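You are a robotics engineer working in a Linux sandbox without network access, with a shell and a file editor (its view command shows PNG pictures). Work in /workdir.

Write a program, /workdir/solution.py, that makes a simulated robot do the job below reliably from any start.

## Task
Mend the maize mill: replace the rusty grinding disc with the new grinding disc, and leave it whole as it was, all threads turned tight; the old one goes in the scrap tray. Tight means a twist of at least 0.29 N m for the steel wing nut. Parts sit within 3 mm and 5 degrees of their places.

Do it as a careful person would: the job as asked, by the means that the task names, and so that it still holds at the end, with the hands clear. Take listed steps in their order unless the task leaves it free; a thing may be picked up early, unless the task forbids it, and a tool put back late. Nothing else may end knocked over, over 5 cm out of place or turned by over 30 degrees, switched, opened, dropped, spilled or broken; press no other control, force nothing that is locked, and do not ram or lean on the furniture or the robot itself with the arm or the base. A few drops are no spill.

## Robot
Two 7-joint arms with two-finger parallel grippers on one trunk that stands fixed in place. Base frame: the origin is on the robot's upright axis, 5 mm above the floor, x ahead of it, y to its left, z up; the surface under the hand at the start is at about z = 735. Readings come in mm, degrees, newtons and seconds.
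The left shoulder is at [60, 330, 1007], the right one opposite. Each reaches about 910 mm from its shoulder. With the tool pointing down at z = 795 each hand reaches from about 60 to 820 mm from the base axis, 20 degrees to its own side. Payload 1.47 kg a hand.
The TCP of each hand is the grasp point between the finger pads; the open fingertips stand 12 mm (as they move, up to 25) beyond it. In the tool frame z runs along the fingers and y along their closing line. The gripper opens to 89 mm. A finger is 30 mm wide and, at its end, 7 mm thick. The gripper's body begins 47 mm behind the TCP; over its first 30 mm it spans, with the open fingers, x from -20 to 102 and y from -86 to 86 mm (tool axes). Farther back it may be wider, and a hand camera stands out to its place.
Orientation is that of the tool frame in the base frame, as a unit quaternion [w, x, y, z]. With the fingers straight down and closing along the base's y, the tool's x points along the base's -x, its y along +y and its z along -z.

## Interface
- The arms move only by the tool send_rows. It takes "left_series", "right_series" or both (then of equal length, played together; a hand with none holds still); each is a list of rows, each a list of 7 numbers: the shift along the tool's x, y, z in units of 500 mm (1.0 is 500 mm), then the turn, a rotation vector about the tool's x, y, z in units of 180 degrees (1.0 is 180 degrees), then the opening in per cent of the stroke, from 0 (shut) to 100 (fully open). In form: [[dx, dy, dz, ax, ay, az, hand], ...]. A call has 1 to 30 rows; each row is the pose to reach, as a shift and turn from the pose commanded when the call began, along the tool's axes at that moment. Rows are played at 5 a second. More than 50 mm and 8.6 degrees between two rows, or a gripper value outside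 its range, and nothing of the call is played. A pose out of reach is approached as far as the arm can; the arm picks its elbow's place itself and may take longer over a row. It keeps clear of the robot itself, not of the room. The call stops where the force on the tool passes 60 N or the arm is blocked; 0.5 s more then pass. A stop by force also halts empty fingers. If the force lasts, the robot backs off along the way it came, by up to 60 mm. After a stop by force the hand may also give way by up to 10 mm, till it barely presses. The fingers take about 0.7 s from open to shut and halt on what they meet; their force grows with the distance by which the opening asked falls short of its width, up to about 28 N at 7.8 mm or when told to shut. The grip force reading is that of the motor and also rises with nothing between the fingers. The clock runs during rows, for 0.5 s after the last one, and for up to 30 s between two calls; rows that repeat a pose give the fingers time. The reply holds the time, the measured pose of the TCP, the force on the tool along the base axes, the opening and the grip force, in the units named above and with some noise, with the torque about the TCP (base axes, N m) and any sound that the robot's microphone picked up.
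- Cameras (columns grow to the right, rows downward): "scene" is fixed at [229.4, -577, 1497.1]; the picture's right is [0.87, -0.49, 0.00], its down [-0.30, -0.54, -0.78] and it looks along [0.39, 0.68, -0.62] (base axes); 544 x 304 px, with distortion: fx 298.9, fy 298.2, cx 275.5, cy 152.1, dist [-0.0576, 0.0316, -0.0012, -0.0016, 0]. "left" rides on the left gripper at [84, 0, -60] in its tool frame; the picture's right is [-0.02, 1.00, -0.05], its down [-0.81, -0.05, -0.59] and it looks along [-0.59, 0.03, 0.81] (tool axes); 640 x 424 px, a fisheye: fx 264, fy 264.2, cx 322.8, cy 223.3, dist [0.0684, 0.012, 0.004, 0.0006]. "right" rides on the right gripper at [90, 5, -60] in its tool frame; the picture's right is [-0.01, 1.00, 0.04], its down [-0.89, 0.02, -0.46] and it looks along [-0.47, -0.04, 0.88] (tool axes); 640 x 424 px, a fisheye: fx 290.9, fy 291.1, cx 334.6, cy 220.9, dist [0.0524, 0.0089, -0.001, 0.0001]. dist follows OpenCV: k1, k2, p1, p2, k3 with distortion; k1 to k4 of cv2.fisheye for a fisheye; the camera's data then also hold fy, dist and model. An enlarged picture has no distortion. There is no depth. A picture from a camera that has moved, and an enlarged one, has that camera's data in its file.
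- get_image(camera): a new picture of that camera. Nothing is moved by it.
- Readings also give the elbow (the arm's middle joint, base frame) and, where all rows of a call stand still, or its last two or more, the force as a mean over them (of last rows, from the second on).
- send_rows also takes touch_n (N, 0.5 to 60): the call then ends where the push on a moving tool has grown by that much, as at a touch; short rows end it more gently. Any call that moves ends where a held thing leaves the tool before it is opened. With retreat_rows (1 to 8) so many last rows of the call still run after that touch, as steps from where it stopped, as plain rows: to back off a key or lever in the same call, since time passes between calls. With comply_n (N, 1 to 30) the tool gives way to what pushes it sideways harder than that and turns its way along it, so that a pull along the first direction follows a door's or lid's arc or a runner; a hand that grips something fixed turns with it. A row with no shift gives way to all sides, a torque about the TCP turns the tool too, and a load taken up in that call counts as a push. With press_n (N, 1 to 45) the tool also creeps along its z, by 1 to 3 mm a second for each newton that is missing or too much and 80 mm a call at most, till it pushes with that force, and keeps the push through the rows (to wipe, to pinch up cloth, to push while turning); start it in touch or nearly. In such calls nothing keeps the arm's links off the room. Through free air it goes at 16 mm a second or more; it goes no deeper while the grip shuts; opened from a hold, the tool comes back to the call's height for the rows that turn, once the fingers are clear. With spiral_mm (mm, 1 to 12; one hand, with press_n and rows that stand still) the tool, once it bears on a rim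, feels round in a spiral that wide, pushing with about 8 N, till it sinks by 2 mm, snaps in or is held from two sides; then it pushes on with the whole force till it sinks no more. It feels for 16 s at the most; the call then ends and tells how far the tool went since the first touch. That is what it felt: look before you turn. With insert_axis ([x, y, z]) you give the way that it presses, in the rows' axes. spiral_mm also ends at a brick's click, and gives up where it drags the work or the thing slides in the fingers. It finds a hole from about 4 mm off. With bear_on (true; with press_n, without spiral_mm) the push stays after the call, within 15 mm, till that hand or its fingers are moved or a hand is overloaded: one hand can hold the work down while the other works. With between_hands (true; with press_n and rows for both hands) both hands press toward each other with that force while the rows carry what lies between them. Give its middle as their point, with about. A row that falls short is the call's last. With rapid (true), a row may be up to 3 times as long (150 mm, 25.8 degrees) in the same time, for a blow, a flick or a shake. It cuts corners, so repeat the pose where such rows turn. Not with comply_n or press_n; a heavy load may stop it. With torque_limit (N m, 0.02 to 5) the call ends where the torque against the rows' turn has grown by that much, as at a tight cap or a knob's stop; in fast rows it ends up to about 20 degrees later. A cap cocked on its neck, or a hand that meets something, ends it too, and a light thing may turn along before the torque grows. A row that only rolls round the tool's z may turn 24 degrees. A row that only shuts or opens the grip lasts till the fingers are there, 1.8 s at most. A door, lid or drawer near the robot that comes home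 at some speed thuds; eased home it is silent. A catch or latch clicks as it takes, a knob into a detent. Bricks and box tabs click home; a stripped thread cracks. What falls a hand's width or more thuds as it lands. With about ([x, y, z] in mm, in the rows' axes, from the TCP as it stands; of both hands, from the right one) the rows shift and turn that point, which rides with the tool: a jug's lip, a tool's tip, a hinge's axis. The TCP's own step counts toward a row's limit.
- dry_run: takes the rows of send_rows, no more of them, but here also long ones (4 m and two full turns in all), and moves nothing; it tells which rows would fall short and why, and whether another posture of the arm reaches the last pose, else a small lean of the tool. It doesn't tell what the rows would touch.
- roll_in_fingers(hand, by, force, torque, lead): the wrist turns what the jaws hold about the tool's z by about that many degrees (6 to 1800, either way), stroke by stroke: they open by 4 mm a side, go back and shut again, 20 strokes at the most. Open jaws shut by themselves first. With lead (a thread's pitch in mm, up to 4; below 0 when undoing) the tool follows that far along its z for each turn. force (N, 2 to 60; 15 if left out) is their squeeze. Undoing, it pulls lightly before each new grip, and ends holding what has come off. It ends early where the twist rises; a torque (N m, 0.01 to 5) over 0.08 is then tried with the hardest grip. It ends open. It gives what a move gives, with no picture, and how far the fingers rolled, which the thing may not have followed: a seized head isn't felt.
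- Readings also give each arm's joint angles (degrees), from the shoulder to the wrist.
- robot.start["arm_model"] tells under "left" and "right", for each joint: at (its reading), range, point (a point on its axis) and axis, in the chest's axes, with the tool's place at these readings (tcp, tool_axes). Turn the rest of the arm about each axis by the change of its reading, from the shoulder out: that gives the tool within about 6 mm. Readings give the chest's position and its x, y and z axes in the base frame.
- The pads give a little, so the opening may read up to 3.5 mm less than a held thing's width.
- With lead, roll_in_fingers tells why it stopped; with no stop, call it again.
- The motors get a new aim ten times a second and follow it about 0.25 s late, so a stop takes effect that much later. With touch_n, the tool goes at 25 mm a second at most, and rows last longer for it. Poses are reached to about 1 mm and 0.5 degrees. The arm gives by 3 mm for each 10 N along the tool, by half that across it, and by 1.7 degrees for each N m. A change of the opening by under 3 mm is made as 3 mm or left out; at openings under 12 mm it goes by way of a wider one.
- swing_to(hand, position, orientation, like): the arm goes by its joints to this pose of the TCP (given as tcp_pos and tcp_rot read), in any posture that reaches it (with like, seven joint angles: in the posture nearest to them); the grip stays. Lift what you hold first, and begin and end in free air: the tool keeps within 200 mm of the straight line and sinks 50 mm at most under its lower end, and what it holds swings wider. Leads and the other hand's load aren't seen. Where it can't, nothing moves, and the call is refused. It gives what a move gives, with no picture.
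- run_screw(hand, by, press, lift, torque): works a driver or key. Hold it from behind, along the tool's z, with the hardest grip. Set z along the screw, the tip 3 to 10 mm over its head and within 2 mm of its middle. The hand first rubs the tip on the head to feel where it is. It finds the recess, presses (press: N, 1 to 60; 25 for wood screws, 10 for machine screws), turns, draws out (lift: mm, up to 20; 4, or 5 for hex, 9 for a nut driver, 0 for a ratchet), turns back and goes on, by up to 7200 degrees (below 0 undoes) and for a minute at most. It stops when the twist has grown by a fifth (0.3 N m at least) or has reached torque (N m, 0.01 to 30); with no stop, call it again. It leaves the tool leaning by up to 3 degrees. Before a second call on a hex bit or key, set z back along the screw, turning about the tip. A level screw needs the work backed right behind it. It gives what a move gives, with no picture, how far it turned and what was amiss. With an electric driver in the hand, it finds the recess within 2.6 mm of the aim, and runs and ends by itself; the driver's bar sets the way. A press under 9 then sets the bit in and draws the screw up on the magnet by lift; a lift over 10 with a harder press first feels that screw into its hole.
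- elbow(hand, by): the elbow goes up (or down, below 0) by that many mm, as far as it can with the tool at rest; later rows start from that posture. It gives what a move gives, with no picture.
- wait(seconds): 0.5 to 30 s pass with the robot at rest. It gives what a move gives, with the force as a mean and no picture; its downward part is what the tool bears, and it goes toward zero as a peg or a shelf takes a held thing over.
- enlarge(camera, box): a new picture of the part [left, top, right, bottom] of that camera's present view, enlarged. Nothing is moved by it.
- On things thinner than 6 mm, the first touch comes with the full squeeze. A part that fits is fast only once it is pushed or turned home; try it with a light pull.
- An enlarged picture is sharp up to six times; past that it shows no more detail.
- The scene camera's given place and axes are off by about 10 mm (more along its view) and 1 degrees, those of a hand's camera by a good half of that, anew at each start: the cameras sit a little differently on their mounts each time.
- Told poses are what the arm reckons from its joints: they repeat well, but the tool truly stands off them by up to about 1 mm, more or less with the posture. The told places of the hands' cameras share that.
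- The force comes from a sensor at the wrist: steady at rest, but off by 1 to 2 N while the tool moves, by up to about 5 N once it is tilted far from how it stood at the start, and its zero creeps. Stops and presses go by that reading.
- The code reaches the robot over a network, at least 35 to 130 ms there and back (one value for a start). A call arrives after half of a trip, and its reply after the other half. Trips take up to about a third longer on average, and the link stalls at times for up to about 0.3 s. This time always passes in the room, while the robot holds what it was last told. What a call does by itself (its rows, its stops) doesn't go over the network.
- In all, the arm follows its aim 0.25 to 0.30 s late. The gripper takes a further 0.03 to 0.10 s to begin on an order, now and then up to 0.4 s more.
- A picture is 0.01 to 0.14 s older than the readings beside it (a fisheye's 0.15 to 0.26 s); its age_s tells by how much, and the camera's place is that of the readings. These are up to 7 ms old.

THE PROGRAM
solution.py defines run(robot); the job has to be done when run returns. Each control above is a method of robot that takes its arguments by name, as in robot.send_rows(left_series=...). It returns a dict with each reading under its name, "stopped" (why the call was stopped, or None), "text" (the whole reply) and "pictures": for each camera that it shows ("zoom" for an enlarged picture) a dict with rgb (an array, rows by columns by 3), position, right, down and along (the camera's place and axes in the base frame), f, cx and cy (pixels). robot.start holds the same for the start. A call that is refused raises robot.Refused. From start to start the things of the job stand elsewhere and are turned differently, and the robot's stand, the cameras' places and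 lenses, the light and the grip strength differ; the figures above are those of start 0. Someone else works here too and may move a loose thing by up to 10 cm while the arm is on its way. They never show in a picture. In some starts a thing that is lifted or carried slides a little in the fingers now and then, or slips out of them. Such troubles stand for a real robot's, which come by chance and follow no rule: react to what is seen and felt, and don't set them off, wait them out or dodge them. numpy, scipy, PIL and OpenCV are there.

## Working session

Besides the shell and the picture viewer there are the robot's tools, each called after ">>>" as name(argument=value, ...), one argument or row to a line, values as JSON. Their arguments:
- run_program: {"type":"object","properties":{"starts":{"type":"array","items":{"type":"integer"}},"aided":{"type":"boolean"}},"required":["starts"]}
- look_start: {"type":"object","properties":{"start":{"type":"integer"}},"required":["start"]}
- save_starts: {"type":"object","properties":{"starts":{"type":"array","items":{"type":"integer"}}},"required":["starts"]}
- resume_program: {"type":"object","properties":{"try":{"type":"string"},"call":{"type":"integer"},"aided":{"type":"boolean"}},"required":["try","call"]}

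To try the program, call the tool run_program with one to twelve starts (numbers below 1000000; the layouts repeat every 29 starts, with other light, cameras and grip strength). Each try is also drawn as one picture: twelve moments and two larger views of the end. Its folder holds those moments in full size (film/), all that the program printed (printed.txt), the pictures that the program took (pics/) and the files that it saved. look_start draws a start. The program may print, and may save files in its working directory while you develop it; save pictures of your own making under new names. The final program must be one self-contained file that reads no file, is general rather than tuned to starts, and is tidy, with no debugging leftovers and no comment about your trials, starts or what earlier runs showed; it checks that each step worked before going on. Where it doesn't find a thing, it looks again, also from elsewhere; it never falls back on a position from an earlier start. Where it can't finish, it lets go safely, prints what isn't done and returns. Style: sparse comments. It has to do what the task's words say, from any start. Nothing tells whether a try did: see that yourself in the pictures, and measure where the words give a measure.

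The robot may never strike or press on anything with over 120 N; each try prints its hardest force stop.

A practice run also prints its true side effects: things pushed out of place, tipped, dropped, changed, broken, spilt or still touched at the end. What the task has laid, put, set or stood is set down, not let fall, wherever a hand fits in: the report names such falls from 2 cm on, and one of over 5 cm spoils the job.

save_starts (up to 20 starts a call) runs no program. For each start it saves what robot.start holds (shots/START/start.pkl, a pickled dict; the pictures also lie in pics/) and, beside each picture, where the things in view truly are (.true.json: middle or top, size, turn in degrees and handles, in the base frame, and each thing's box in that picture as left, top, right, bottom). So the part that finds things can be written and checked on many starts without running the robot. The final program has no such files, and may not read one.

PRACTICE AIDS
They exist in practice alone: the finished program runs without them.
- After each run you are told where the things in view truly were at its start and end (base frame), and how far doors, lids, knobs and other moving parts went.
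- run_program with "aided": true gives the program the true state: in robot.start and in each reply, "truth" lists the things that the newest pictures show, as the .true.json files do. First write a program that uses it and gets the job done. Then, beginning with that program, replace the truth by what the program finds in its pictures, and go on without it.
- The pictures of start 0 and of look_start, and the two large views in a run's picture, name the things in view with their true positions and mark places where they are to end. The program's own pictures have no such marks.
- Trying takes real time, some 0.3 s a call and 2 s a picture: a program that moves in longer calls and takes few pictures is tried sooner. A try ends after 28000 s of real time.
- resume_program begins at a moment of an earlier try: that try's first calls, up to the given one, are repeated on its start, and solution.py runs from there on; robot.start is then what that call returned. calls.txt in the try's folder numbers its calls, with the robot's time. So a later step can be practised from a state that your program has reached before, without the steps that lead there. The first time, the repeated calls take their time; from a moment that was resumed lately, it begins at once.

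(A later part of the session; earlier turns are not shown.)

```bash
cd /workdir && ls && wc -l src/*.py dev/solution_v1.py && cat dev/build.sh && ls dev && cat src/a_head.py src/b_arm.py
```

```text
__pycache__
dev
pics
runs
shots
solution.py
src
start0
    88 src/a_head.py
   186 src/b_arm.py
   284 src/c_vision.py
   119 src/d_models.py
   156 src/e_table.py
   173 src/f_hand.py
   280 src/g_bench.py
    69 src/h_nuts.py
   374 src/i_job.py
  1665 dev/solution_v1.py
  3394 total
#!/bin/bash
cd /workdir; cat src/[a-z]_*.py > solution.py
for f in "$@"; do cat dev/$f.py >> solution.py; done
python -m pyflakes solution.py 2>/dev/null || python -m py_compile solution.py; wc -l solution.py
F
G.json
L
S
X.json
base.py
body.py
build.sh
cal.py
cal2.py
cal3.py
dbg.py
drop.py
ed.py
exp1.py
geo.py
geofit.py
lib.py
log.py
off.py
reach.py
s.jpg
s2.jpg
sheet.py
solution_v1.py
src_v1
summ.py
t1.py
t10.py
t11.py
t2.py
t3.py
t4.py
t5.py
t6.py
t7.py
t8.py
t9.py
topple.py
"""Replace the rusty grinding disc of the maize mill.

Parts are found by fitting edge models to pictures from the hand cameras. The left hand
takes the mill apart and rebuilds it; the right hand serves the scrap tray.
Lengths are in mm, angles in degrees. Part dimensions are those of a mill of scale 1.
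"""
from functools import lru_cache
from itertools import product
from typing import NamedTuple

import cv2
import numpy as np
from scipy import ndimage
from scipy.spatial import ConvexHull
from scipy.spatial.transform import Rotation

UP = np.array([0., 0., 1.])
DOWN = np.diag([-1., 1., -1.])
STROKE = 88.7
POOR_FIT, FAIR_FIT, GOOD_FIT = .48, .53, .58


class Trouble(Exception):
    """A step did not work; it may be tried again."""


def vec(*v):
    return np.array(v, float)


def unit(v):
    return v / np.maximum(np.linalg.norm(v, axis=-1, keepdims=True), 1e-9)


def rot(v):
    return cv2.Rodrigues(np.radians(np.asarray(v, float)))[0]


def rotvec(R):
    return np.degrees(Rotation.from_matrix(R).as_rotvec())


def rot_z(a):
    return rot([0, 0, a])


def heading(v):
    return float(np.degrees(np.arctan2(v[1], v[0])))


def wrap(a, period=360.):
    return (a + period / 2) % period - period / 2


class Pose:
    def __init__(self, p=(0, 0, 0), R=None):
        self.p = np.array(p, float)
        self.R = np.eye(3) if R is None else R

    def __mul__(self, other):
        return Pose(self.p + self.R @ other.p, self.R @ other.R)

    def __call__(self, points):
        return np.asarray(points, float) @ self.R.T + self.p

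    def inv(self):
        return Pose(-self.R.T @ self.p, self.R.T)

    def shifted(self, d):
        return Pose(self.p + d, self.R)

    def raised(self, h):
        return self.shifted(h * UP)

    def at_height(self, z):
        return self.raised(z - self.p[2])

    @property
    def yaw(self):
        return heading(self.R[:, 0])

    @property
    def tilt(self):
        return float(np.degrees(np.arccos(np.clip(self.R[2, 2], -1, 1))))


def upright(p, yaw):
    return Pose(p, rot_z(yaw))


# ---------------------------------------------------------------- arms

UPPER_ARM, FOREARM = 297.7, 351.1


def tip_reach(width):
    """How far the fingertips stand beyond the TCP at this opening."""
    return float(np.sqrt(55 ** 2 - (35.47 - (STROKE - width) / 2) ** 2) - 30.04)


def tool_rotation(yaw, lean=(0, 0, 0)):
    return rot(lean) @ rot_z(yaw) @ DOWN


def split_rotation(R):
    """Yaw and lean (a level rotation vector) of a tool rotation."""
    axis = vec(R[1, 2], -R[0, 2], 0)
    lean = unit(axis) * np.degrees(np.arctan2(np.linalg.norm(axis), -R[2, 2]))
    return heading((rot(-lean) @ R @ DOWN)[:, 0]), lean


@lru_cache(None)
def hand_outline(width):
    """Points on the underside of fingers, links, body, camera and wrist, in the tool frame."""
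    tip, y = tip_reach(width), width / 2
    patches = [(-15, 15, y, y + 7, tip), (-9, 9, y + 7, y + 15, tip - 12), (-18, 18, y, y + 26, tip - 38),
               (-20, 20, 0, max(y + 42, 68), -47), (-37, 37, 0, 50, -65), (30, 104, 0, 18, -47),
               (-57, -37, 0, 25, -85), (-45, 45, 0, 45, -150)]
    half = np.array([(x, y, z) for x0, x1, y0, y1, z in patches for x in np.linspace(x0, x1, int((x1 - x0) / 12) + 2)
                     for y in np.linspace(y0, y1, int((y1 - y0) / 12) + 2)])
    return np.vstack([half, half * (1, -1, 1)])


class Arm:
    """aim is the pose last commanded, as far as it is known; pose is the measured one."""

    def __init__(self, robot, side):
        self.robot, self.side = robot, side
        self.sign = 1 if side == 'left' else -1
        self.shoulder = vec(*robot.start['arm_model'][side]['point'][0]) + robot.start['chest position']
        self.read(robot.start)
        self.aim = self.pose
        self.opening = self.width

    def read(self, reply):
        w, x, y, z = reply[self.side + '_tcp_rot']
        self.pose = Pose(reply[self.side + '_tcp_pos'], Rotation.from_quat([x, y, z, w]).as_matrix())
        width = reply[self.side + '_grip_width']
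        self.width = STROKE if width > STROKE - 1.2 else width
        self.force = vec(*reply[self.side + '_ft_force'])
        self.moment = vec(*reply[self.side + '_moment'])
        self.joints = reply[self.side + '_joint angles']
        self.elbow = vec(*reply[self.side + '_elbow'])
        self.stopped, self.text = reply['stopped'], reply['text']

    def bearing(self, p):
        return heading(p - self.shoulder)

    def middle_yaw(self, p):
        """The tool's yaw at which the last joint is in the middle of its range."""
        return self.bearing(p) + 180 * self.sign

    def wrist_turn(self, pose):
        return wrap(split_rotation(pose.R)[0] - self.middle_yaw(pose.p))

    def over(self, p, wrist_turn):
        return Pose(p, tool_rotation(self.middle_yaw(vec(*p)) + wrist_turn))

    def wrist(self, pose):
        z = pose.R[:, 2]
        flange = pose.p - 246.8 * z
        out = flange - self.shoulder
        return flange - 76 * unit(out - z * (out @ z))

    def slack(self, pose):
        """Arm length to spare at this pose."""
        return UPPER_ARM + FOREARM - float(np.linalg.norm(self.wrist(pose) - self.shoulder))

    def cramped(self, pose):
        """The wrist would be close to a shoulder, or bent backward."""
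        line = self.wrist(pose) - self.shoulder
        length, side = np.linalg.norm(line), unit(np.cross(UP, line))
        if min(length, np.linalg.norm(self.wrist(pose) - self.shoulder * (1, -1, 1))) < 230:
            return True
        dip = np.degrees(np.arccos(min(1, (length ** 2 + FOREARM ** 2 - UPPER_ARM ** 2) / (2 * length * FOREARM)))) + 13
        return np.cross(rot(side * dip) @ unit(line), pose.R[:, 2]) @ side < .1

    def outward(self, p):
        """Axis about which a lean of the tool gains reach."""
        return rot_z(self.bearing(p)) @ (0, -1, 0)

    def leaned(self, pose, slack=10):
        """The pose, leaned as much as it takes to reach it."""
        for _ in range(40):
            if self.slack(pose) < slack:
                pose = Pose(pose.p, rot(self.outward(pose.p)) @ pose.R)
        return pose

    def forearm(self, pose):
        """Points on the underside of the forearm, with the elbow up."""
        wrist = self.wrist(pose)
        line = wrist + np.arange(-40, 161, 20)[:, None] * unit(self.shoulder - wrist) - 55 * UP
        return np.vstack([line + d * self.outward(pose.p) for d in (-40, -20, 0, 20, 40)])

    def between(self, a, b, step=45., turn=8.):
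        """Poses from a to b, turning the way the last joint allows."""
        (_, la), (_, lb) = split_rotation(a.R), split_rotation(b.R)
        ya, yb = (self.middle_yaw(c.p) + self.wrist_turn(c) for c in (a, b))
        n = max(np.linalg.norm(b.p - a.p) / step, (abs(yb - ya) + np.linalg.norm(lb - la)) / turn, 1)
        ts = np.linspace(0, 1, int(np.ceil(n - 1e-6)) + 1)[1:]
        return [Pose(a.p + t * (b.p - a.p), tool_rotation(ya + t * (yb - ya), la + t * (lb - la))) for t in ts]

    def play(self, steps, **options):
        """Run through poses and openings; False if the motion was stopped or fell short."""
        for first in range(0, len(steps), 30):
            back, pose, rows = self.aim.inv(), self.aim, []
            for step in steps[first:first + 30]:
                if isinstance(step, Pose):
                    pose = step
                else:
                    self.opening = float(np.clip(step, 0, STROKE))
                d = back * pose
                row = np.r_[d.p / 500, rotvec(d.R) / 180, 100 * self.opening / STROKE]
                rows.append([round(float(v), 7) for v in row])
            self.read(self.robot.send_rows(**{self.side + '_series': rows}, **options))
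            failed = self.stopped or 'out of reach' in self.text
            self.aim = self.pose if failed or 'press_n' in options or 'comply_n' in options else pose
            if failed:
                return False
        return True

    def move(self, *goals, step=45., turn=8., hold=0, **options):
        steps, last = [], self.aim
        for goal in goals:
            if isinstance(goal, Pose):
                steps += self.between(last, goal, step, turn)
                last = goal
            else:
                steps.append(goal)
        return self.play(steps + [last] * hold, **options)

    def settle(self, goal, within=.4):
        """Go to a nearby pose in free air, correcting for what the arm misses it by."""
        for _ in range(3):
            if np.linalg.norm(self.pose.p - goal.p) > within or np.linalg.norm(rotvec(self.pose.R.T @ goal.R)) > within:
                self.aim = self.pose
                self.move(goal, step=10, turn=5, hold=1)
        self.aim = self.pose

    def jaws(self, opening):
        self.play([opening])
        return self.width

    @property
    def wound_up(self):
        """Upper arm or forearm have rolled far round, which costs reach."""
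        return abs(self.joints[2]) > 80 or abs(self.joints[4]) > 110

    @property
    def stretched(self):
        return self.joints[3] < 35

    def swing(self, goal):
        """Go by the joints to a pose high in free air, arriving in the plain posture with the elbow up."""
        x, y, z, w = Rotation.from_matrix(goal.R).as_quat().tolist()
        like = [-self.sign * self.bearing(goal.p), 0, 0, 88, 0, 90, self.sign * self.wrist_turn(goal)]
        try:
            self.read(self.robot.swing_to(hand=self.side, position=goal.p.tolist(), orientation=[w, x, y, z], like=like))
            self.aim = self.pose
        except self.robot.Refused:
            pass
        self.move(goal, hold=1)

    def raise_elbow(self):
        axis = unit(self.wrist(self.pose) - self.shoulder)
        out = self.elbow - self.shoulder
        out -= axis * (out @ axis)
        missing = np.linalg.norm(out) * np.hypot(*axis[:2]) - out[2]
        if missing > .1 * np.linalg.norm(out) + 5:
            try:
                self.read(self.robot.elbow(hand=self.side, by=round(float(min(.9 * missing, 150)))))
                self.aim = self.pose
            except self.robot.Refused:
                pass
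```

```bash
cd /workdir && cat src/c_vision.py src/d_models.py
```

```text
# ---------------------------------------------------------------- edge models and their fit

class Shape:
    """Sharp edges, round bodies (for their outlines) and convex solids (for what they hide)."""

    def __init__(self, spacing=2.):
        self.spacing = spacing
        self.points, self.tangents = np.zeros((0, 3)), np.zeros((0, 3))
        self.cones, self.solids, self.hulls = [], [], []

    def edge(self, points, tangents):
        self.points = np.vstack([self.points, points])
        self.tangents = np.vstack([self.tangents, np.broadcast_to(tangents, points.shape)])

    def spread(self, length, least=1):
        n = max(least, int(length / self.spacing + .37))
        return (np.arange(n)[:, None] + .5) / n

    def line(self, a, b):
        a, b = vec(*a), vec(*b)
        self.edge(a + self.spread(np.linalg.norm(b - a)) * (b - a), unit(b - a))

    def loop(self, corners):
        for a, b in zip(corners, np.roll(corners, 1, 0)):
            self.line(a, b)

    def circle(self, r, z, x=0.):
        a = 2 * np.pi * self.spread(2 * np.pi * r, 24)
        self.edge(np.c_[x + r * np.cos(a), r * np.sin(a), z + 0 * a], np.c_[-np.sin(a), np.cos(a), 0 * a])

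    def solid(self, corners):
        self.hulls.append(corners)
        self.solids.append(np.unique(np.round(ConvexHull(corners).equations, 4), axis=0))

    def cone(self, r0, z0, r1, z1, x=0., rims=(True, True)):
        for r, z, wanted in ((r0, z0, rims[0]), (r1, z1, rims[1])):
            if wanted:
                self.circle(r, z, x)
        self.cones.append((x, r0, z0, r1, z1))
        a = np.arange(20) * np.pi / 10
        self.solid(np.vstack([np.c_[x + r * np.cos(a), r * np.sin(a), z + 0 * a] for r, z in ((r0, z0), (r1, z1))]))

    def prism(self, face, depth, edges=True):
        face = np.array(face, float)
        if edges:
            self.loop(face)
            self.loop(face + depth)
            for p in face:
                self.line(p, p + depth)
        self.solid(np.vstack([face, face + depth]))

    def box(self, xs, ys, zs, edges=True):
        face = [(xs[i], ys[j], zs[0]) for i, j in ((0, 0), (1, 0), (1, 1), (0, 1))]
        self.prism(face, vec(0, 0, zs[1] - zs[0]), edges)

    def edges_from(self, eye):
        points, tangents = [self.points], [self.tangents]
        for x, r0, z0, r1, z1 in self.cones:
            d = eye[:2] - (x, 0)
            cosine = (r0 + (r1 - r0) * (eye[2] - z0) / (z1 - z0)) / max(np.hypot(*d), 1e-6)
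            if abs(cosine) < .95:
                for side in (-1, 1):
                    a = np.arctan2(d[1], d[0]) + side * np.arccos(cosine)
                    lo, hi = (vec(x + r * np.cos(a), r * np.sin(a), z) for r, z in ((r0, z0), (r1, z1)))
                    t = self.spread(abs(z1 - z0))
                    points.append(lo + t * (hi - lo))
                    tangents.append(unit(hi - lo) + 0 * t)
        return np.vstack(points), np.vstack(tangents)

    def hides(self, eye, points, shrink=.25):
        hidden = np.zeros(len(points), bool)
        for planes in self.solids:
            at_eye = planes[:, :3] @ eye + planes[:, 3] + shrink
            slope = (points - eye) @ planes[:, :3].T
            t = -at_eye / np.where(np.abs(slope) < 1e-9, 1e-9, slope)
            hidden |= np.where(slope <= -1e-9, t, 0).max(1).clip(0) < np.where(slope > -1e-9, t, 1).min(1).clip(None, 1)
        return hidden


class Item:
    """A shape at a pose. play is the spread allowed in a fit: shift, turn (along axes) and size."""

    def __init__(self, shape, pose, scale=1., play=None, axes=None):
        self.shape, self.pose, self.scale = shape, pose, scale
        self.play = np.zeros(7)
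        if play is not None:
            self.play[:len(play)] = play
        self.axes = np.eye(3) if axes is None else axes
        self.score = 0.

    def local(self, points):
        return self.pose.inv()(points) / self.scale

    def world(self, points):
        return self.pose(np.asarray(points) * self.scale)

    def corners(self):
        return self.world(np.vstack(self.shape.hulls))

    def guess(self, pose=None, play=None, axes=None):
        return Item(self.shape, pose or self.pose, self.scale, play, axes)

    def hides(self, eye, points, shrink=.25):
        return self.shape.hides(self.local(eye), self.local(points), shrink)

    def contains(self, points):
        points = self.local(points)
        return np.any([np.all(points @ planes[:, :3].T + planes[:, 3] < 0, 1) for planes in self.shape.solids], 0)

    def visible_edges(self, eye, others=()):
        points, tangents = self.shape.edges_from(self.local(eye))
        keep = ~self.shape.hides(self.local(eye), points)
        points, tangents = self.world(points[keep]), tangents[keep] @ self.pose.R.T
        keep = np.linalg.norm(np.cross(tangents, unit(points - eye)), axis=1) > .25
        for other in others:
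            if other is not self:
                keep &= ~other.hides(eye, points)
        return points[keep], tangents[keep]

    def share_seen(self, views, others):
        seen, whole = (sum(len(self.visible_edges(v.camera.p, o)[0]) for v in views) for o in (others, ()))
        return seen / max(whole, 1)


class View:
    """A picture of a hand camera. mount holds its shift and turn against its told place."""

    def __init__(self, picture, tool, width, mount):
        self.rgb, self.tool, self.width, self.mount = np.ascontiguousarray(picture['rgb']), tool, width, mount
        u, _, vt = np.linalg.svd(np.c_[picture['right'], picture['down'], picture['along']])
        self.told = Pose(picture['position'], u @ vt)
        self.focal = vec(picture['f'], picture.get('fy', picture['f']))
        self.centre = vec(picture['cx'], picture['cy'])
        self.lens = picture['dist'] if picture.get('model') == 'fisheye' else None
        self.size = vec(*self.rgb.shape[1::-1])
        self.smoothed, self.carried = {}, []

    @property
    def camera(self):
        return Pose(self.told.p + self.tool.R @ self.mount[:3], rot(self.tool.R @ self.mount[3:]) @ self.told.R)

    def mount_effect(self, points, across):
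        """How far points seem to move along a direction for a change of each mount term."""
        return -np.c_[across @ self.tool.R, np.radians(np.cross(points - self.camera.p, across)) @ self.tool.R]

    def bend(self, angle):
        return angle * (1 + sum(k * angle ** (2 * i + 2) for i, k in enumerate(self.lens)))

    def pixels(self, rays):
        if self.lens is None:
            return rays[..., :2] / np.maximum(rays[..., 2:], 1e-3) * self.focal + self.centre
        off = np.maximum(np.linalg.norm(rays[..., :2], axis=-1, keepdims=True), 1e-9)
        return rays[..., :2] / off * self.bend(np.arctan2(off, rays[..., 2:])) * self.focal + self.centre

    def project(self, points):
        return self.pixels(self.camera.inv()(points))

    def inside(self, pixels, border=3):
        return np.all((pixels > border) & (pixels < self.size - 1 - border), axis=-1)

    def image(self, blur):
        """Smoothed picture on a scale where contrast hardly depends on brightness."""
        blur = float(2 ** (np.round(2 * np.log2(max(blur, 1.))) / 2))
        if blur not in self.smoothed:
            self.smoothed = {blur: np.log(cv2.GaussianBlur(self.rgb.astype(np.float32), (0, 0), .8 * blur) + 25)}
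        return self.smoothed[blur], blur

    def fingers(self):
        place = Pose([0, self.width / 2, tip_reach(self.width)])
        return [Item(FINGER, self.tool * Pose(R=rot_z(a)) * place) for a in (0, 180)]


def sample(image, pixels):
    flat = pixels.reshape(-1, 2).astype(np.float32)
    grid = np.resize(flat, (-(-len(flat) // 1024), 1024, 2))
    values = cv2.remap(image, grid, None, cv2.INTER_LINEAR, borderMode=cv2.BORDER_REPLICATE)
    return values.reshape((-1,) + image.shape[2:])[:len(flat)].reshape(pixels.shape[:-1] + image.shape[2:])


def edge_candidates(view, points, tangents, reach):
    """For each model point: the strongest picture edges across it, as offsets in mm along a direction."""
    at = view.project(points)
    keep = view.inside(at)
    points, tangents, at = points[keep], tangents[keep], at[keep]
    if len(points) < 3:
        return None
    across = unit(np.cross(tangents, points - view.camera.p))
    along = unit(view.project(points + .1 * tangents) - at)
    normal = np.c_[-along[:, 1], along[:, 0]]
    gain = np.sum((view.project(points + .1 * across) - at) * normal, 1) / .1
    density = float(np.median(np.abs(gain)))
    image, step = view.image(max(reach * density / 16, .2 * density))
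    n = int(np.ceil(reach * density / step)) + 3
    line = at[:, None] + step * np.arange(-n, n + 1)[None, :, None] * normal[:, None]
    profile = sum(sample(image, line + k * step * along[:, None]) for k in (-1.5, 0, 1.5)) / 3
    slope = np.linalg.norm(profile[:, 2:] - profile[:, :-2], axis=2)
    lo, mid, hi = slope[:, :-2], slope[:, 1:-1], slope[:, 2:]
    offset = np.arange(2 - n, n - 1) + .5 * (lo - hi) / np.minimum(lo - 2 * mid + hi, -1e-9)
    strength = np.where((mid > lo) & (mid >= hi), mid ** 2 / (mid ** 2 + .1 ** 2), 0)
    best = np.argsort(-strength, 1)[:, :5]
    offset, strength = np.take_along_axis(offset, best, 1).clip(-n, n), np.take_along_axis(strength, best, 1)
    return points, across, offset * step / gain[:, None], strength, np.full(len(points), step / density)


def match_weights(offset, strength, shift, spread):
    """Soft choice among each point's candidate edges: the offset aimed at and the trust in it."""
    near = strength * np.exp(-.5 * ((offset - shift[:, None]) / spread[:, None]) ** 2)
    total = near.sum(1)
    return (near * offset).sum(1) / np.maximum(total, 1e-12), total / (total + .15), near.max(1)


def fit(items, views, reaches=(6, 3, 1.5), around=(), calibrate=False):
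    """Move the items (and, to calibrate, the camera mount) till their edges lie on the pictures' edges."""
    mount = views[0].mount
    play = np.concatenate([i.play for i in items] + [vec(5, 5, 5, .8, .8, .8) * calibrate])
    free = play > 0
    moved = np.r_[np.zeros(7 * len(items)), mount]
    for reach in reaches:
        blocks = []
        for view in views:
            eye, fingers = view.camera.p, view.fingers()
            scene = [*items, *around, *fingers]
            for k, item in enumerate(items + fingers * calibrate):
                found = edge_candidates(view, *item.visible_edges(eye, scene), reach)
                if found is None:
                    continue
                points, across = found[:2]
                J = np.zeros((len(points), len(play)))
                if k < len(items):
                    arm = points - item.pose.p
                    J[:, 7 * k:7 * k + 7] = np.c_[across @ item.axes, np.radians(np.cross(arm, across)) @ item.axes,
                                                  np.sum(arm * across, 1)]
                J[:, -6:] = view.mount_effect(points, across)
                blocks.append((J[:, free], *found[2:], np.full(len(points), k)))
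        for item in items:
            item.score = 0.
        if not blocks:
            break
        J, offset, strength, grain, owner = (np.concatenate(b) for b in zip(*blocks))
        change = np.zeros(free.sum())
        for width in np.geomspace(.5, .15, 10) * reach:
            spread = np.maximum(width, .7 * grain)
            goal, trust, _ = match_weights(offset, strength, J @ change, spread)
            weight = trust / (3 * spread) ** 2
            change = np.linalg.solve((J.T * weight) @ J + np.diag(play[free] ** -2.),
                                     (J.T * weight) @ goal - moved[free] / play[free] ** 2)
        support = match_weights(offset, strength, J @ change, np.maximum(.4, grain))[2]
        step = np.zeros(len(play))
        step[free] = change
        moved += step
        mount += step[-6:]
        for k, item in enumerate(items):
            d = step[7 * k:7 * k + 7]
            item.pose = Pose(item.pose.p + item.axes @ d[:3], rot(item.axes @ d[3:6]) @ item.pose.R)
            item.scale *= 1 + d[6]
            item.score = float(support[owner == k].sum() / (np.sum(owner == k) + 10))
    return items[0] if items else None


def best_fit(guesses, views, reaches=(6, 3), around=()):
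    """The guess that fits best after each has been fitted roughly and the best three finely."""
    rough = sorted((fit([g], views, reaches, around) for g in guesses), key=lambda g: -g.score)
    return max((fit([g], views, (3, 1.5, 1), around) for g in rough[:3]), key=lambda g: g.score)


def calibrate_on_fingers(views):
    """Set the camera's mount from where the dark fingers show in its pictures."""
    mount = views[0].mount
    shifts = np.mgrid[-18:19:2, -18:19:2, -18:19:2].reshape(3, -1).T.astype(float)
    contrast = np.zeros(len(shifts))
    for view in views:
        grey = np.log(cv2.GaussianBlur(view.rgb.max(2).astype(np.float32), (0, 0), 3).clip(25, 110))
        camera = view.camera
        for finger in view.fingers():
            points, tangents = finger.visible_edges(camera.p)
            out = unit(np.cross(tangents, points - camera.p))
            out *= np.sign(np.sum(out * (points - finger.world([0, 4, -20])), 1))[:, None]
            for side in (-1, 1):
                rays = camera.inv()(points + 1.5 * side * out) - (shifts @ view.tool.R.T @ camera.R)[:, None]
                contrast += side * sample(grey, view.pixels(rays)).sum(1)
    mount[:3] += shifts[contrast.argmax()]
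    fit([], views, (3, 2, 1.2, 1), calibrate=True)


# ---------------------------------------------------------------- the parts

STUD_X, STUD_TOP, PIN_TOP = 68., 176.8, 142.8
DISC_SEAT, CUP_SEAT, BRIDGE_SEAT, NUT_SEAT = 111.85, 133.85, 140., 162.
PITCH, THREAD_LENGTH = 1.25, 8.8
MILL_TOP, TRAY_SIZE, TRAY_FLOOR = 196.3, 150., 4.


def finger_shape():
    s = Shape(1.5)
    s.line((-15, .13, -4), (-15, .13, -32))
    s.line((-11, .13, -.6), (11, .13, -.6))
    s.line((16, 7.03, -4), (16, 7.03, -12))
    s.line((8, 14, -14), (8, 14, -34))
    s.spacing = .4
    s.line((14.8, 2.7, -.65), (14.8, 6.3, -.65))
    s.box((-15, 15), (.3, 6.8), (-45, -1), False)
    s.box((-7.5, 7.5), (6, 13.5), (-70, -12), False)
    return s


def mill_shape():
    s = Shape()
    s.cone(44.95, 106.9, 44.95, 111.75)
    s.cone(48, 99.9, 48, 106.9)
    for side in (-1, 1):
        s.box((side * 40, side * 79.3), (-11.4, 11.4), (96, 103.6))
        s.cone(9.35, 103.6, 9.35, BRIDGE_SEAT, side * STUD_X)
        s.cone(3.95, BRIDGE_SEAT, 3.95, 175.5, side * STUD_X)
        s.circle(3, STUD_TOP, side * STUD_X)
    s.box((-7, 7), (-7, 7), (111.75, 130.1))
    s.cone(4.8, 130.1, 4.8, 141)
    s.circle(3.6, PIN_TOP)
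    return s


def base_shape():
    """Boxes round the board, the cradle's two blocks and the mill's column, hopper neck and clamp."""
    s = Shape()
    for box in (((-52, 52), (-180, 84), (0, 16)), ((-44, 44), (-30, 30), (16, 44)), ((-26, 26), (-116, -94), (16, 46)),
                ((-12, 12), (-127, 0), (44, 68)), ((-22, 22), (30, 65), (33, 78)), ((-39, 34), (-175, -117), (49, 63))):
        s.box(*box, False)
    return s


def disc_shape():
    s = Shape()
    s.cone(44.95, 0, 44.95, 5)
    s.cone(17, 6.5, 17, 22)
    for a in range(45, 360, 90):
        for y in (-1.7, 1.7):
            s.line(rot_z(a) @ (19, y, 7.8), rot_z(a) @ (40.5, y, 7.8))
    s.spacing = .6
    for z in (0, 22):
        s.loop([rot_z(a) @ (7.5, 7.5, z) for a in range(0, 360, 90)])
    return s


def cup_shape():
    s = Shape(1.)
    s.cone(11.93, 0, 11.93, 15.75)
    s.cone(11.93, 15.75, 6, 18.4, rims=(False, False))
    s.circle(11.93, 9.85)
    s.circle(5.4, 0)
    return s


def bridge_shape():
    s = Shape()
    for side in (-1, 1):
        s.cone(11.88, 0, 11.88, 22, side * STUD_X)
        for z in (0, 22):
            s.circle(4.5, z, side * STUD_X)
        for z in (14.1, 20.8):
            s.line((-60, side * 10.83, z), (60, side * 10.83, z))
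    s.box((-62, 62), (-10.83, 10.83), (14.1, 20.8), False)
    s.cone(10.9, 22, 9, 29.2)
    s.cone(3.9, 29.2, 3.9, 40.8, rims=(False, False))
    s.box((-15.6, 15.6), (-2.85, 2.85), (40.8, 56.3))
    return s


def nut_shape():
    s = Shape(1.)
    s.cone(9.5, 0, 7.55, 11)
    for z in (0, 11):
        s.circle(4.4, z)
    wing = (8.5, .3), (20.6, 10.7), (19.9, 19.5), (13, 19.6), (6.9, 10.4)
    for side in (-1, 1):
        s.prism([(side * r, -1.83, z) for r, z in wing], vec(0, 3.66, 0))
    return s


def tray_shape():
    s, h = Shape(), TRAY_SIZE / 2
    for a in range(0, 360, 90):
        s.prism([rot_z(a) @ (x, y, 0) for x, y in ((h - 4, -h), (h, -h), (h, h), (h - 4, h))], 34 * UP, False)
    s.box((-h, h), (-h, h), (0, TRAY_FLOOR - 1), False)
    return s


FINGER, MILL, BASE, DISC = finger_shape(), mill_shape(), base_shape(), disc_shape()
CUP, BRIDGE, NUT, TRAY = cup_shape(), bridge_shape(), nut_shape(), tray_shape()


def stack_shape(*layers):
    """The mill with parts on its axis, each given as (shape, height)."""
    s = Shape()
    for shape, z in ((MILL, 0),) + layers:
        s.edge(shape.points + z * UP, shape.tangents)
        s.cones += [(x, r0, z0 + z, r1, z1 + z) for x, r0, z0, r1, z1 in shape.cones]
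        s.hulls += [corners + z * UP for corners in shape.hulls]
        s.solids += [np.c_[p[:, :3], p[:, 3] - z * p[:, 2]] for p in shape.solids]
    return s


WHOLE_MILL = stack_shape((DISC, DISC_SEAT), (CUP, CUP_SEAT), (BRIDGE, BRIDGE_SEAT))
```

```bash
cd /workdir && cat src/e_table.py src/f_hand.py
```

```text
# ---------------------------------------------------------------- the table and what stands on it

CORNER, EXTENT = vec(200, -660), vec(800, 1440)
CELL, TALLEST, TABLE_GUESS = 4., 304, 738.
OFF_TABLE = 1.  # stands in height maps for the space before the front edge


def level_grid(cell, z):
    x, y = np.meshgrid(*(c + np.arange(0, e, cell) for c, e in zip(CORNER, EXTENT)), indexing='ij')
    return np.stack([x, y, np.full(x.shape, z)], -1)


def table_pixels(view, table):
    """Mask of the pixels that show bare table: its usual colour, and free of edges."""
    spots = view.project(level_grid(16, table)[5:40, 12:70].reshape(-1, 3))
    spots = spots[view.inside(spots)]
    if len(spots) < 20:
        return np.zeros(view.rgb.shape[:2], np.float32)
    smooth = cv2.GaussianBlur(view.rgb.astype(np.float32), (0, 0), 1) + 5
    shares = smooth / smooth.sum(2, keepdims=True)
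    colours = sample(shares, spots)
    usual = np.median(colours, 0)
    for radius in (.1, .05, .03):
        weights = np.exp(-np.sum((colours - usual) ** 2, 1) / radius ** 2) + 1e-12
        usual = weights @ colours / weights.sum()
    off = np.linalg.norm(shares - usual, axis=2)
    slope = np.linalg.norm(np.gradient(np.dstack([np.log(smooth + 35), 7 * shares]), axis=(0, 1)), axis=(0, 3))
    labels, n = ndimage.label(ndimage.binary_opening((off < .04) & (slope < .04), iterations=2))
    index = np.arange(1, n + 1)
    good = (ndimage.mean(off, labels, index) < .035) & (np.bincount(labels.ravel())[1:] > 2500)
    return np.r_[False, good][labels].astype(np.float32)


def peaks(values, cell, apart, count):
    """Table positions of the highest local maxima of a map."""
    values, found = values.copy(), []
    for _ in range(count):
        i, j = np.unravel_index(values.argmax(), values.shape)
        if values[i, j] <= 0:
            break
        found.append(CORNER + cell * vec(i, j))
        cv2.circle(values, (int(j), int(i)), int(apart / cell), 0, -1)
    return found


def spot_response(image, inner, outer):
    """Mean within the inner radius less the mean in a ring around it (in cells)."""
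    n = int(outer[1]) + 1
    r = np.hypot(*np.mgrid[-n:n + 1, -n:n + 1])
    core, ring = r <= inner, (r >= outer[0]) & (r <= outer[1])
    return cv2.filter2D(image.astype(np.float32), -1, core / core.sum() - ring / ring.sum())


def find_tray(views, table, sizes):
    """The red square that the views agree on, or None."""
    grid = level_grid(3, table + 20)
    red, other = np.zeros((2,) + grid.shape[:2], np.float32)
    for view in views:
        image = np.log(cv2.GaussianBlur(view.rgb.astype(np.float32), (0, 0), .8) + 12)
        pixels = view.project(grid)
        seen = view.inside(pixels) & (np.linalg.norm(grid - view.camera.p, axis=2) < 2 * (view.camera.p[2] - table))
        for item in [*view.carried, *view.fingers()]:
            seen[seen] = ~item.hides(view.camera.p, grid[seen], -3)
        redness = sample(image[..., 0] - image[..., 1], pixels)
        is_red = redness > np.median(redness[seen & (grid[..., 0] > 250)]) + .3
        red += seen & is_red
        other += seen & ~is_red
    evidence = np.sign(red - 2 * other)
    best = None
    for size in sizes:
        n = int(size / 3)
        cells = np.dstack([*np.mgrid[-n:n + 1, -n:n + 1], np.zeros((2 * n + 1,) * 2)]) * 3
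        for yaw in range(0, 90, 5):
            r = np.abs(cells @ rot_z(yaw)).max(2) - size / 2
            inside, ring = np.clip(.5 - r / 3, 0, 1), (r > 1.5) & (r < 15)
            response = cv2.filter2D(evidence, -1, inside / inside.sum() - ring / ring.sum()) * (grid[..., 0] > 300) / 2
            at = np.unravel_index(response.argmax(), response.shape)
            if best is None or response[at] > best.score:
                best = Item(TRAY, upright(grid[at] - 20 * UP, yaw), size / TRAY_SIZE)
                best.score = float(response[at])
    return best if best.score > .55 else None


class TableMap:
    """What may be occupied above the table: all that no view shows against bare table."""

    def __init__(self, views, table):
        self.table, self.views = table, views
        self.masks = [table_pixels(view, table) for view in views]

    def heights(self):
        grid = level_grid(CELL, self.table)
        footprint = ndimage.binary_opening(self.occupied(level_grid(CELL / 2, self.table + 4)), iterations=2)
        in_front = np.logical_and.accumulate(footprint[::2, ::2] | (grid[..., 0] < 250)) & (grid[..., 0] < 380)
        below = footprint[::2, ::2] & ~ndimage.binary_dilation(in_front, iterations=2)
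        overhang = ndimage.binary_dilation(below, iterations=5)
        heights = OFF_TABLE * in_front.astype(np.float32)
        for z in range(4, TALLEST, 8):
            below[below] = self.occupied(grid[below] + z * UP)
            heights[below] = z + 4
            below = ndimage.binary_dilation(below) & overhang
        return heights

    def occupied(self, points):
        result = np.ones(points.shape[:-1], bool)
        for view, mask in zip(self.views, self.masks):
            if result.any():
                pixels = view.project(points[result])
                result[result] = ~(view.inside(pixels) & (sample(mask, pixels) > .5))
        return result

    def spots(self, height, inner, outer, count):
        """Places where something of about this size stands free at this height."""
        response = spot_response(self.occupied(level_grid(2, self.table + height)), inner / 2, vec(*outer) / 2)
        return peaks(response - .3, 2, 2 * inner + 10, count)


def paint(heights, corners, value, grow=0):
    """Set a height map to a value under these points."""
    outline = cv2.convexHull(np.round(16 * (corners[:, 1::-1] - CORNER[::-1]) / CELL).astype(np.int32))
    cv2.fillConvexPoly(heights, outline, float(value), shift=4)
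    if grow:
        cv2.polylines(heights, [outline], True, float(value), int(2 * grow / CELL), shift=4)


class Relief:
    """Heights of all that stands on the table, grown by several margins."""
    WEIGHTS = {4: 6., 12: 1.5, 20: .4, 28: .15}

    def __init__(self, table, clutter, items):
        self.table, self.grown = table, {}
        known = np.zeros_like(clutter)
        for corners in sorted((i.world(h) for i in items for h in i.shape.hulls), key=lambda c: c[:, 2].max()):
            paint(known, corners, corners[:, 2].max() - table)
        self.heights = np.maximum(clutter, known)
        for margin in self.WEIGHTS:
            n = int(margin / CELL)
            grown = cv2.dilate(self.heights, (np.hypot(*np.mgrid[-n:n + 1, -n:n + 1]) < n + .5).astype(np.uint8))
            self.grown[margin] = table + np.where(grown > 0, grown + min(margin, 20), 0)

    def depths(self, points, margin):
        """How far each point lies under the grown relief."""
        i, j = np.clip(np.round((points[:, :2] - CORNER) / CELL), 0, EXTENT / CELL - 1).astype(int).T
        return self.grown[margin][i, j] - points[:, 2]

    def crowding(self, points):
        return sum(w * np.clip(self.depths(points, m) / 10, 0, 2).sum() for m, w in self.WEIGHTS.items())

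    def meets(self, points):
        return self.depths(points, 4).max() > 7

    def room(self, above=0):
        """Distance from each cell to the nearest thing higher than this."""
        return CELL * ndimage.distance_transform_edt(np.pad(self.heights <= above, 1))[1:-1, 1:-1]


# ---------------------------------------------------------------- parts and hands

class Kind(NamedTuple):
    shape: Shape
    height: float
    symmetry: int  # 0 if round
    guide: float  # top of the stud or pin that it goes over
    grip: tuple  # standing: width, height of the fingertips, tool yaw against the part (None for any)
    fallen_grip: tuple  # closing along its x: width, place on its axis
    rests: tuple  # its directions that may point down when it lies still


WING_NUT = Kind(NUT, 19.6, 180, STUD_TOP, (41.6, 7., 90), (41.6, 13.), ((0, 0, -1), (0, .985, .175), (0, 0, 1)))
CROSS_BAR = Kind(BRIDGE, 56.3, 180, STUD_TOP, (5.7, 42., 0), (31.2, 49.), ((0, 0, -1), (0, 1, 0)))
THRUST_CUP = Kind(CUP, 18.4, 0, PIN_TOP, (23.9, 4.2, None), (23.9, 9.), ((0, 0, -1), (0, 1, 0), (0, 0, 1)))
GRINDING_DISC = Kind(DISC, 22., 90, PIN_TOP, (34., 11.5, None), None, ((0, 0, -1), (0, .28, -.96), (0, 0, 1)))


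def grip_pose(middle, floor, width, yaw, pitch):
    """Tool pose with the pads at the middle and the lowest corner of the fingertips at the floor's height."""
    R, tip = tool_rotation(yaw) @ rot([0, pitch, 0]), tip_reach(width)
    low = -np.sign(R[2, 0])
    contact = R @ (low * min(abs(pitch) / 2.7, 11), 0, tip - 5)
    return Pose(middle - contact, R).at_height(floor - (R @ (low * 15, 0, tip))[2])


def tipping(down):
    """The least turn that makes this direction point down."""
    axis = np.cross(down, -UP) + (1e-6, 0, 0)
    return rot(unit(axis) * np.degrees(np.arccos(np.clip(-unit(down)[2], -1, 1))))


class Part(Item):
    """place is one of 'mill', 'hand', 'table' and 'lost'."""

    def __init__(self, name, kind, mill, seat):
        super().__init__(kind.shape, Pose(mill.world(seat), mill.pose.R), mill.scale)
        self.name, self.kind, self.seat, self.place = name, kind, self.pose, 'mill'
        self.guide_top = mill.world(kind.guide * UP)[2]
        self.radius = np.linalg.norm(kind.shape.points[:, :2], axis=1).max() * self.scale

    @property
    def fallen(self):
        return self.pose.tilt > 45

    @property
    def width(self):
        return (self.kind.fallen_grip if self.fallen else self.kind.grip)[0] * self.scale

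    def grip_yaws(self):
        if 6 < self.pose.tilt and not self.fallen and self.kind.grip[2] is None:
            return heading(self.pose.R[:, 2]) + vec(0, 180)
        across = 90 if self.fallen else self.kind.grip[2]
        return np.arange(0, 360, 15) if across is None else self.pose.yaw + across + vec(0, 180)

    def grip(self, yaw, pitch):
        yaw = min(self.grip_yaws(), key=lambda a: abs(wrap(a - yaw)))
        middle = self.world((self.kind.fallen_grip if self.fallen else self.kind.grip)[1] * UP)
        return grip_pose(middle, self.corners()[:, 2].min() + 2 if self.fallen else middle[2], self.width, yaw, pitch)

    def laid(self, R, spot):
        """Its pose with this rotation when its middle is over the spot and it just touches it."""
        turned = self.guess(Pose(R=R))
        return Pose(spot - turned.world(self.kind.height / 2 * UP), R).at_height(spot[2] - turned.corners()[:, 2].min())

    def settled(self, pose, floor):
        """Where it comes to rest when let go at this pose."""
        downs = [pose.R @ (vec(*down) * (1, side, 1)) for down in self.kind.rests for side in (1, -1)]
        middle = pose(self.scale * self.kind.height / 2 * UP)
        return self.laid(tipping(min(downs, key=lambda d: d[2])) @ pose.R, vec(*middle[:2], floor))

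    def turned(self, pose):
        """The pose at all yaws that look different."""
        period = 360 if 6 < pose.tilt < 174 else self.kind.symmetry or 1
        middle = Pose(pose(self.scale * self.kind.height / 2 * UP))
        step = 10 if self.kind is CROSS_BAR else 18
        return [middle * Pose(R=rot_z(wrap(a, period))) * middle.inv() * pose for a in range(0, period, step)]

    def lying_at(self, spots):
        """Guesses for every way in which it may lie at these spots."""
        guesses = []
        for down in self.kind.rests:
            tilt = 5 * bool(down[1])
            play = 12, 12, 1 + tilt / 5, tilt, tilt, 20 * bool(self.kind.symmetry or tilt)
            poses = self.turned(self.laid(tipping(vec(*down)), np.zeros(3)))
            guesses += [self.guess(pose.shifted(spot), play) for spot in spots for pose in poses]
        return guesses

    def seats(self):
        step = {WING_NUT: 30, GRINDING_DISC: 90}.get(self.kind, 360)
        return [self.seat * Pose(R=rot_z(a)) for a in range(0, 360, step)]


class Hand(Arm):
    """An arm with its camera. in_hand is the held part's pose in the tool frame."""

    def __init__(self, robot, side):
        super().__init__(robot, side)
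        self.mount = np.zeros(6)
        self.first = View(robot.start['pictures'][side], self.pose, self.width, self.mount)
        self.held = self.in_hand = self.held_width = None

    def view(self, picture):
        view = View(picture, None, self.width, self.mount)
        view.tool = view.told * self.first.told.inv() * self.first.tool
        if self.held:
            view.carried = [self.held.guess(view.tool * self.in_hand)]
        return view

    def look(self):
        return self.view(self.robot.get_image(camera=self.side)['pictures'][self.side])

    def zoom(self, points, margin):
        points = (np.reshape(points, (-1, 1, 3)) + margin * np.r_[np.eye(3), -np.eye(3)]).reshape(-1, 3)
        at = self.first.project((self.first.tool * self.pose.inv())(points))
        half = np.clip(np.ptp(at, axis=0).max() / 2, 53, 190)
        middle = np.clip((at.min(0) + at.max(0)) / 2, half, self.first.size - half)
        box = [int(v) for v in np.r_[middle - half, middle + half]]
        return self.view(self.robot.enlarge(camera=self.side, box=box)['pictures']['zoom'])

    def finger_views(self):
        views = []
        for opening in (10, 45, STROKE):
            self.move(opening, hold=1)
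            views.append(self.zoom(self.pose([(0, side * self.width / 2, 5) for side in (-1, 1)]), 28))
        return views

    def body(self, pose, opening):
        """Points on the underside of the arm and what it holds."""
        points = [pose(hand_outline(round(opening))), self.forearm(pose)]
        if self.held:
            points.append((pose * self.in_hand)(self.held.shape.points[::3] * self.held.scale))
        return np.vstack(points)

    def effort(self, pose, opening, relief, slack=10):
        """How awkward it is to work at this pose; infinite where it can't be done."""
        turn = abs(self.wrist_turn(pose))
        if turn > 163 or min(self.slack(pose.raised(45)), self.slack(pose) - 4) < slack or self.cramped(pose):
            return np.inf
        points = np.vstack([pose(hand_outline(round(opening))), self.forearm(pose)])
        if np.any(points[:, 2] < relief.table + np.where(np.linalg.norm(points - pose.p, axis=1) > 65, 10, .5)):
            return np.inf
        return relief.crowding(points) + turn / 50 + max(turn - 140, 0) / 2 + (180 - pose.tilt) ** 2 / 6

    def check_hold(self):
        if self.held and (self.width < 2.5 or 'left the tool' in (self.stopped or '')):
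            part, self.held = self.held, None
            part.pose, part.place = self.pose * self.in_hand, 'lost'
            raise Trouble(f'the {part.name} slipped out of the fingers')
        if self.held and abs(self.width - self.held_width) > 2.5:
            self.held_width = self.width
            raise Trouble(f'the {self.held.name} has shifted in the fingers')

    def inspect(self, around=()):
        """See how the held part lies in the fingers."""
        self.check_hold()
        part = self.held
        view = self.zoom(part.guess(self.pose * self.in_hand).corners(), 8)
        play = 4, .7, 3, 1.5, 6, 3 * bool(part.kind.symmetry)
        found = fit([part.guess(view.tool * self.in_hand, play, view.tool.R)], [view], (4, 2.5, 1.5, 1), around)
        if found.score < GOOD_FIT:
            pads = Pose([0, 0, tip_reach(self.width) - 5])
            slides = [pads * Pose([x, 0, z], rot([0, a, 0])) * pads.inv()
                      for x in (-5, 0, 5) for z in (0, 5) for a in (-24, -12, 0, 12, 24)]
            guesses = [part.guess(view.tool * slide * self.in_hand, play, view.tool.R) for slide in slides]
            found = max(found, best_fit(guesses, [view], (5, 3), around), key=lambda g: g.score)
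        part.score = found.score
        if found.score > POOR_FIT:
            self.in_hand = view.tool.inv() * found.pose
        part.pose = view.tool * self.in_hand
        return view
```

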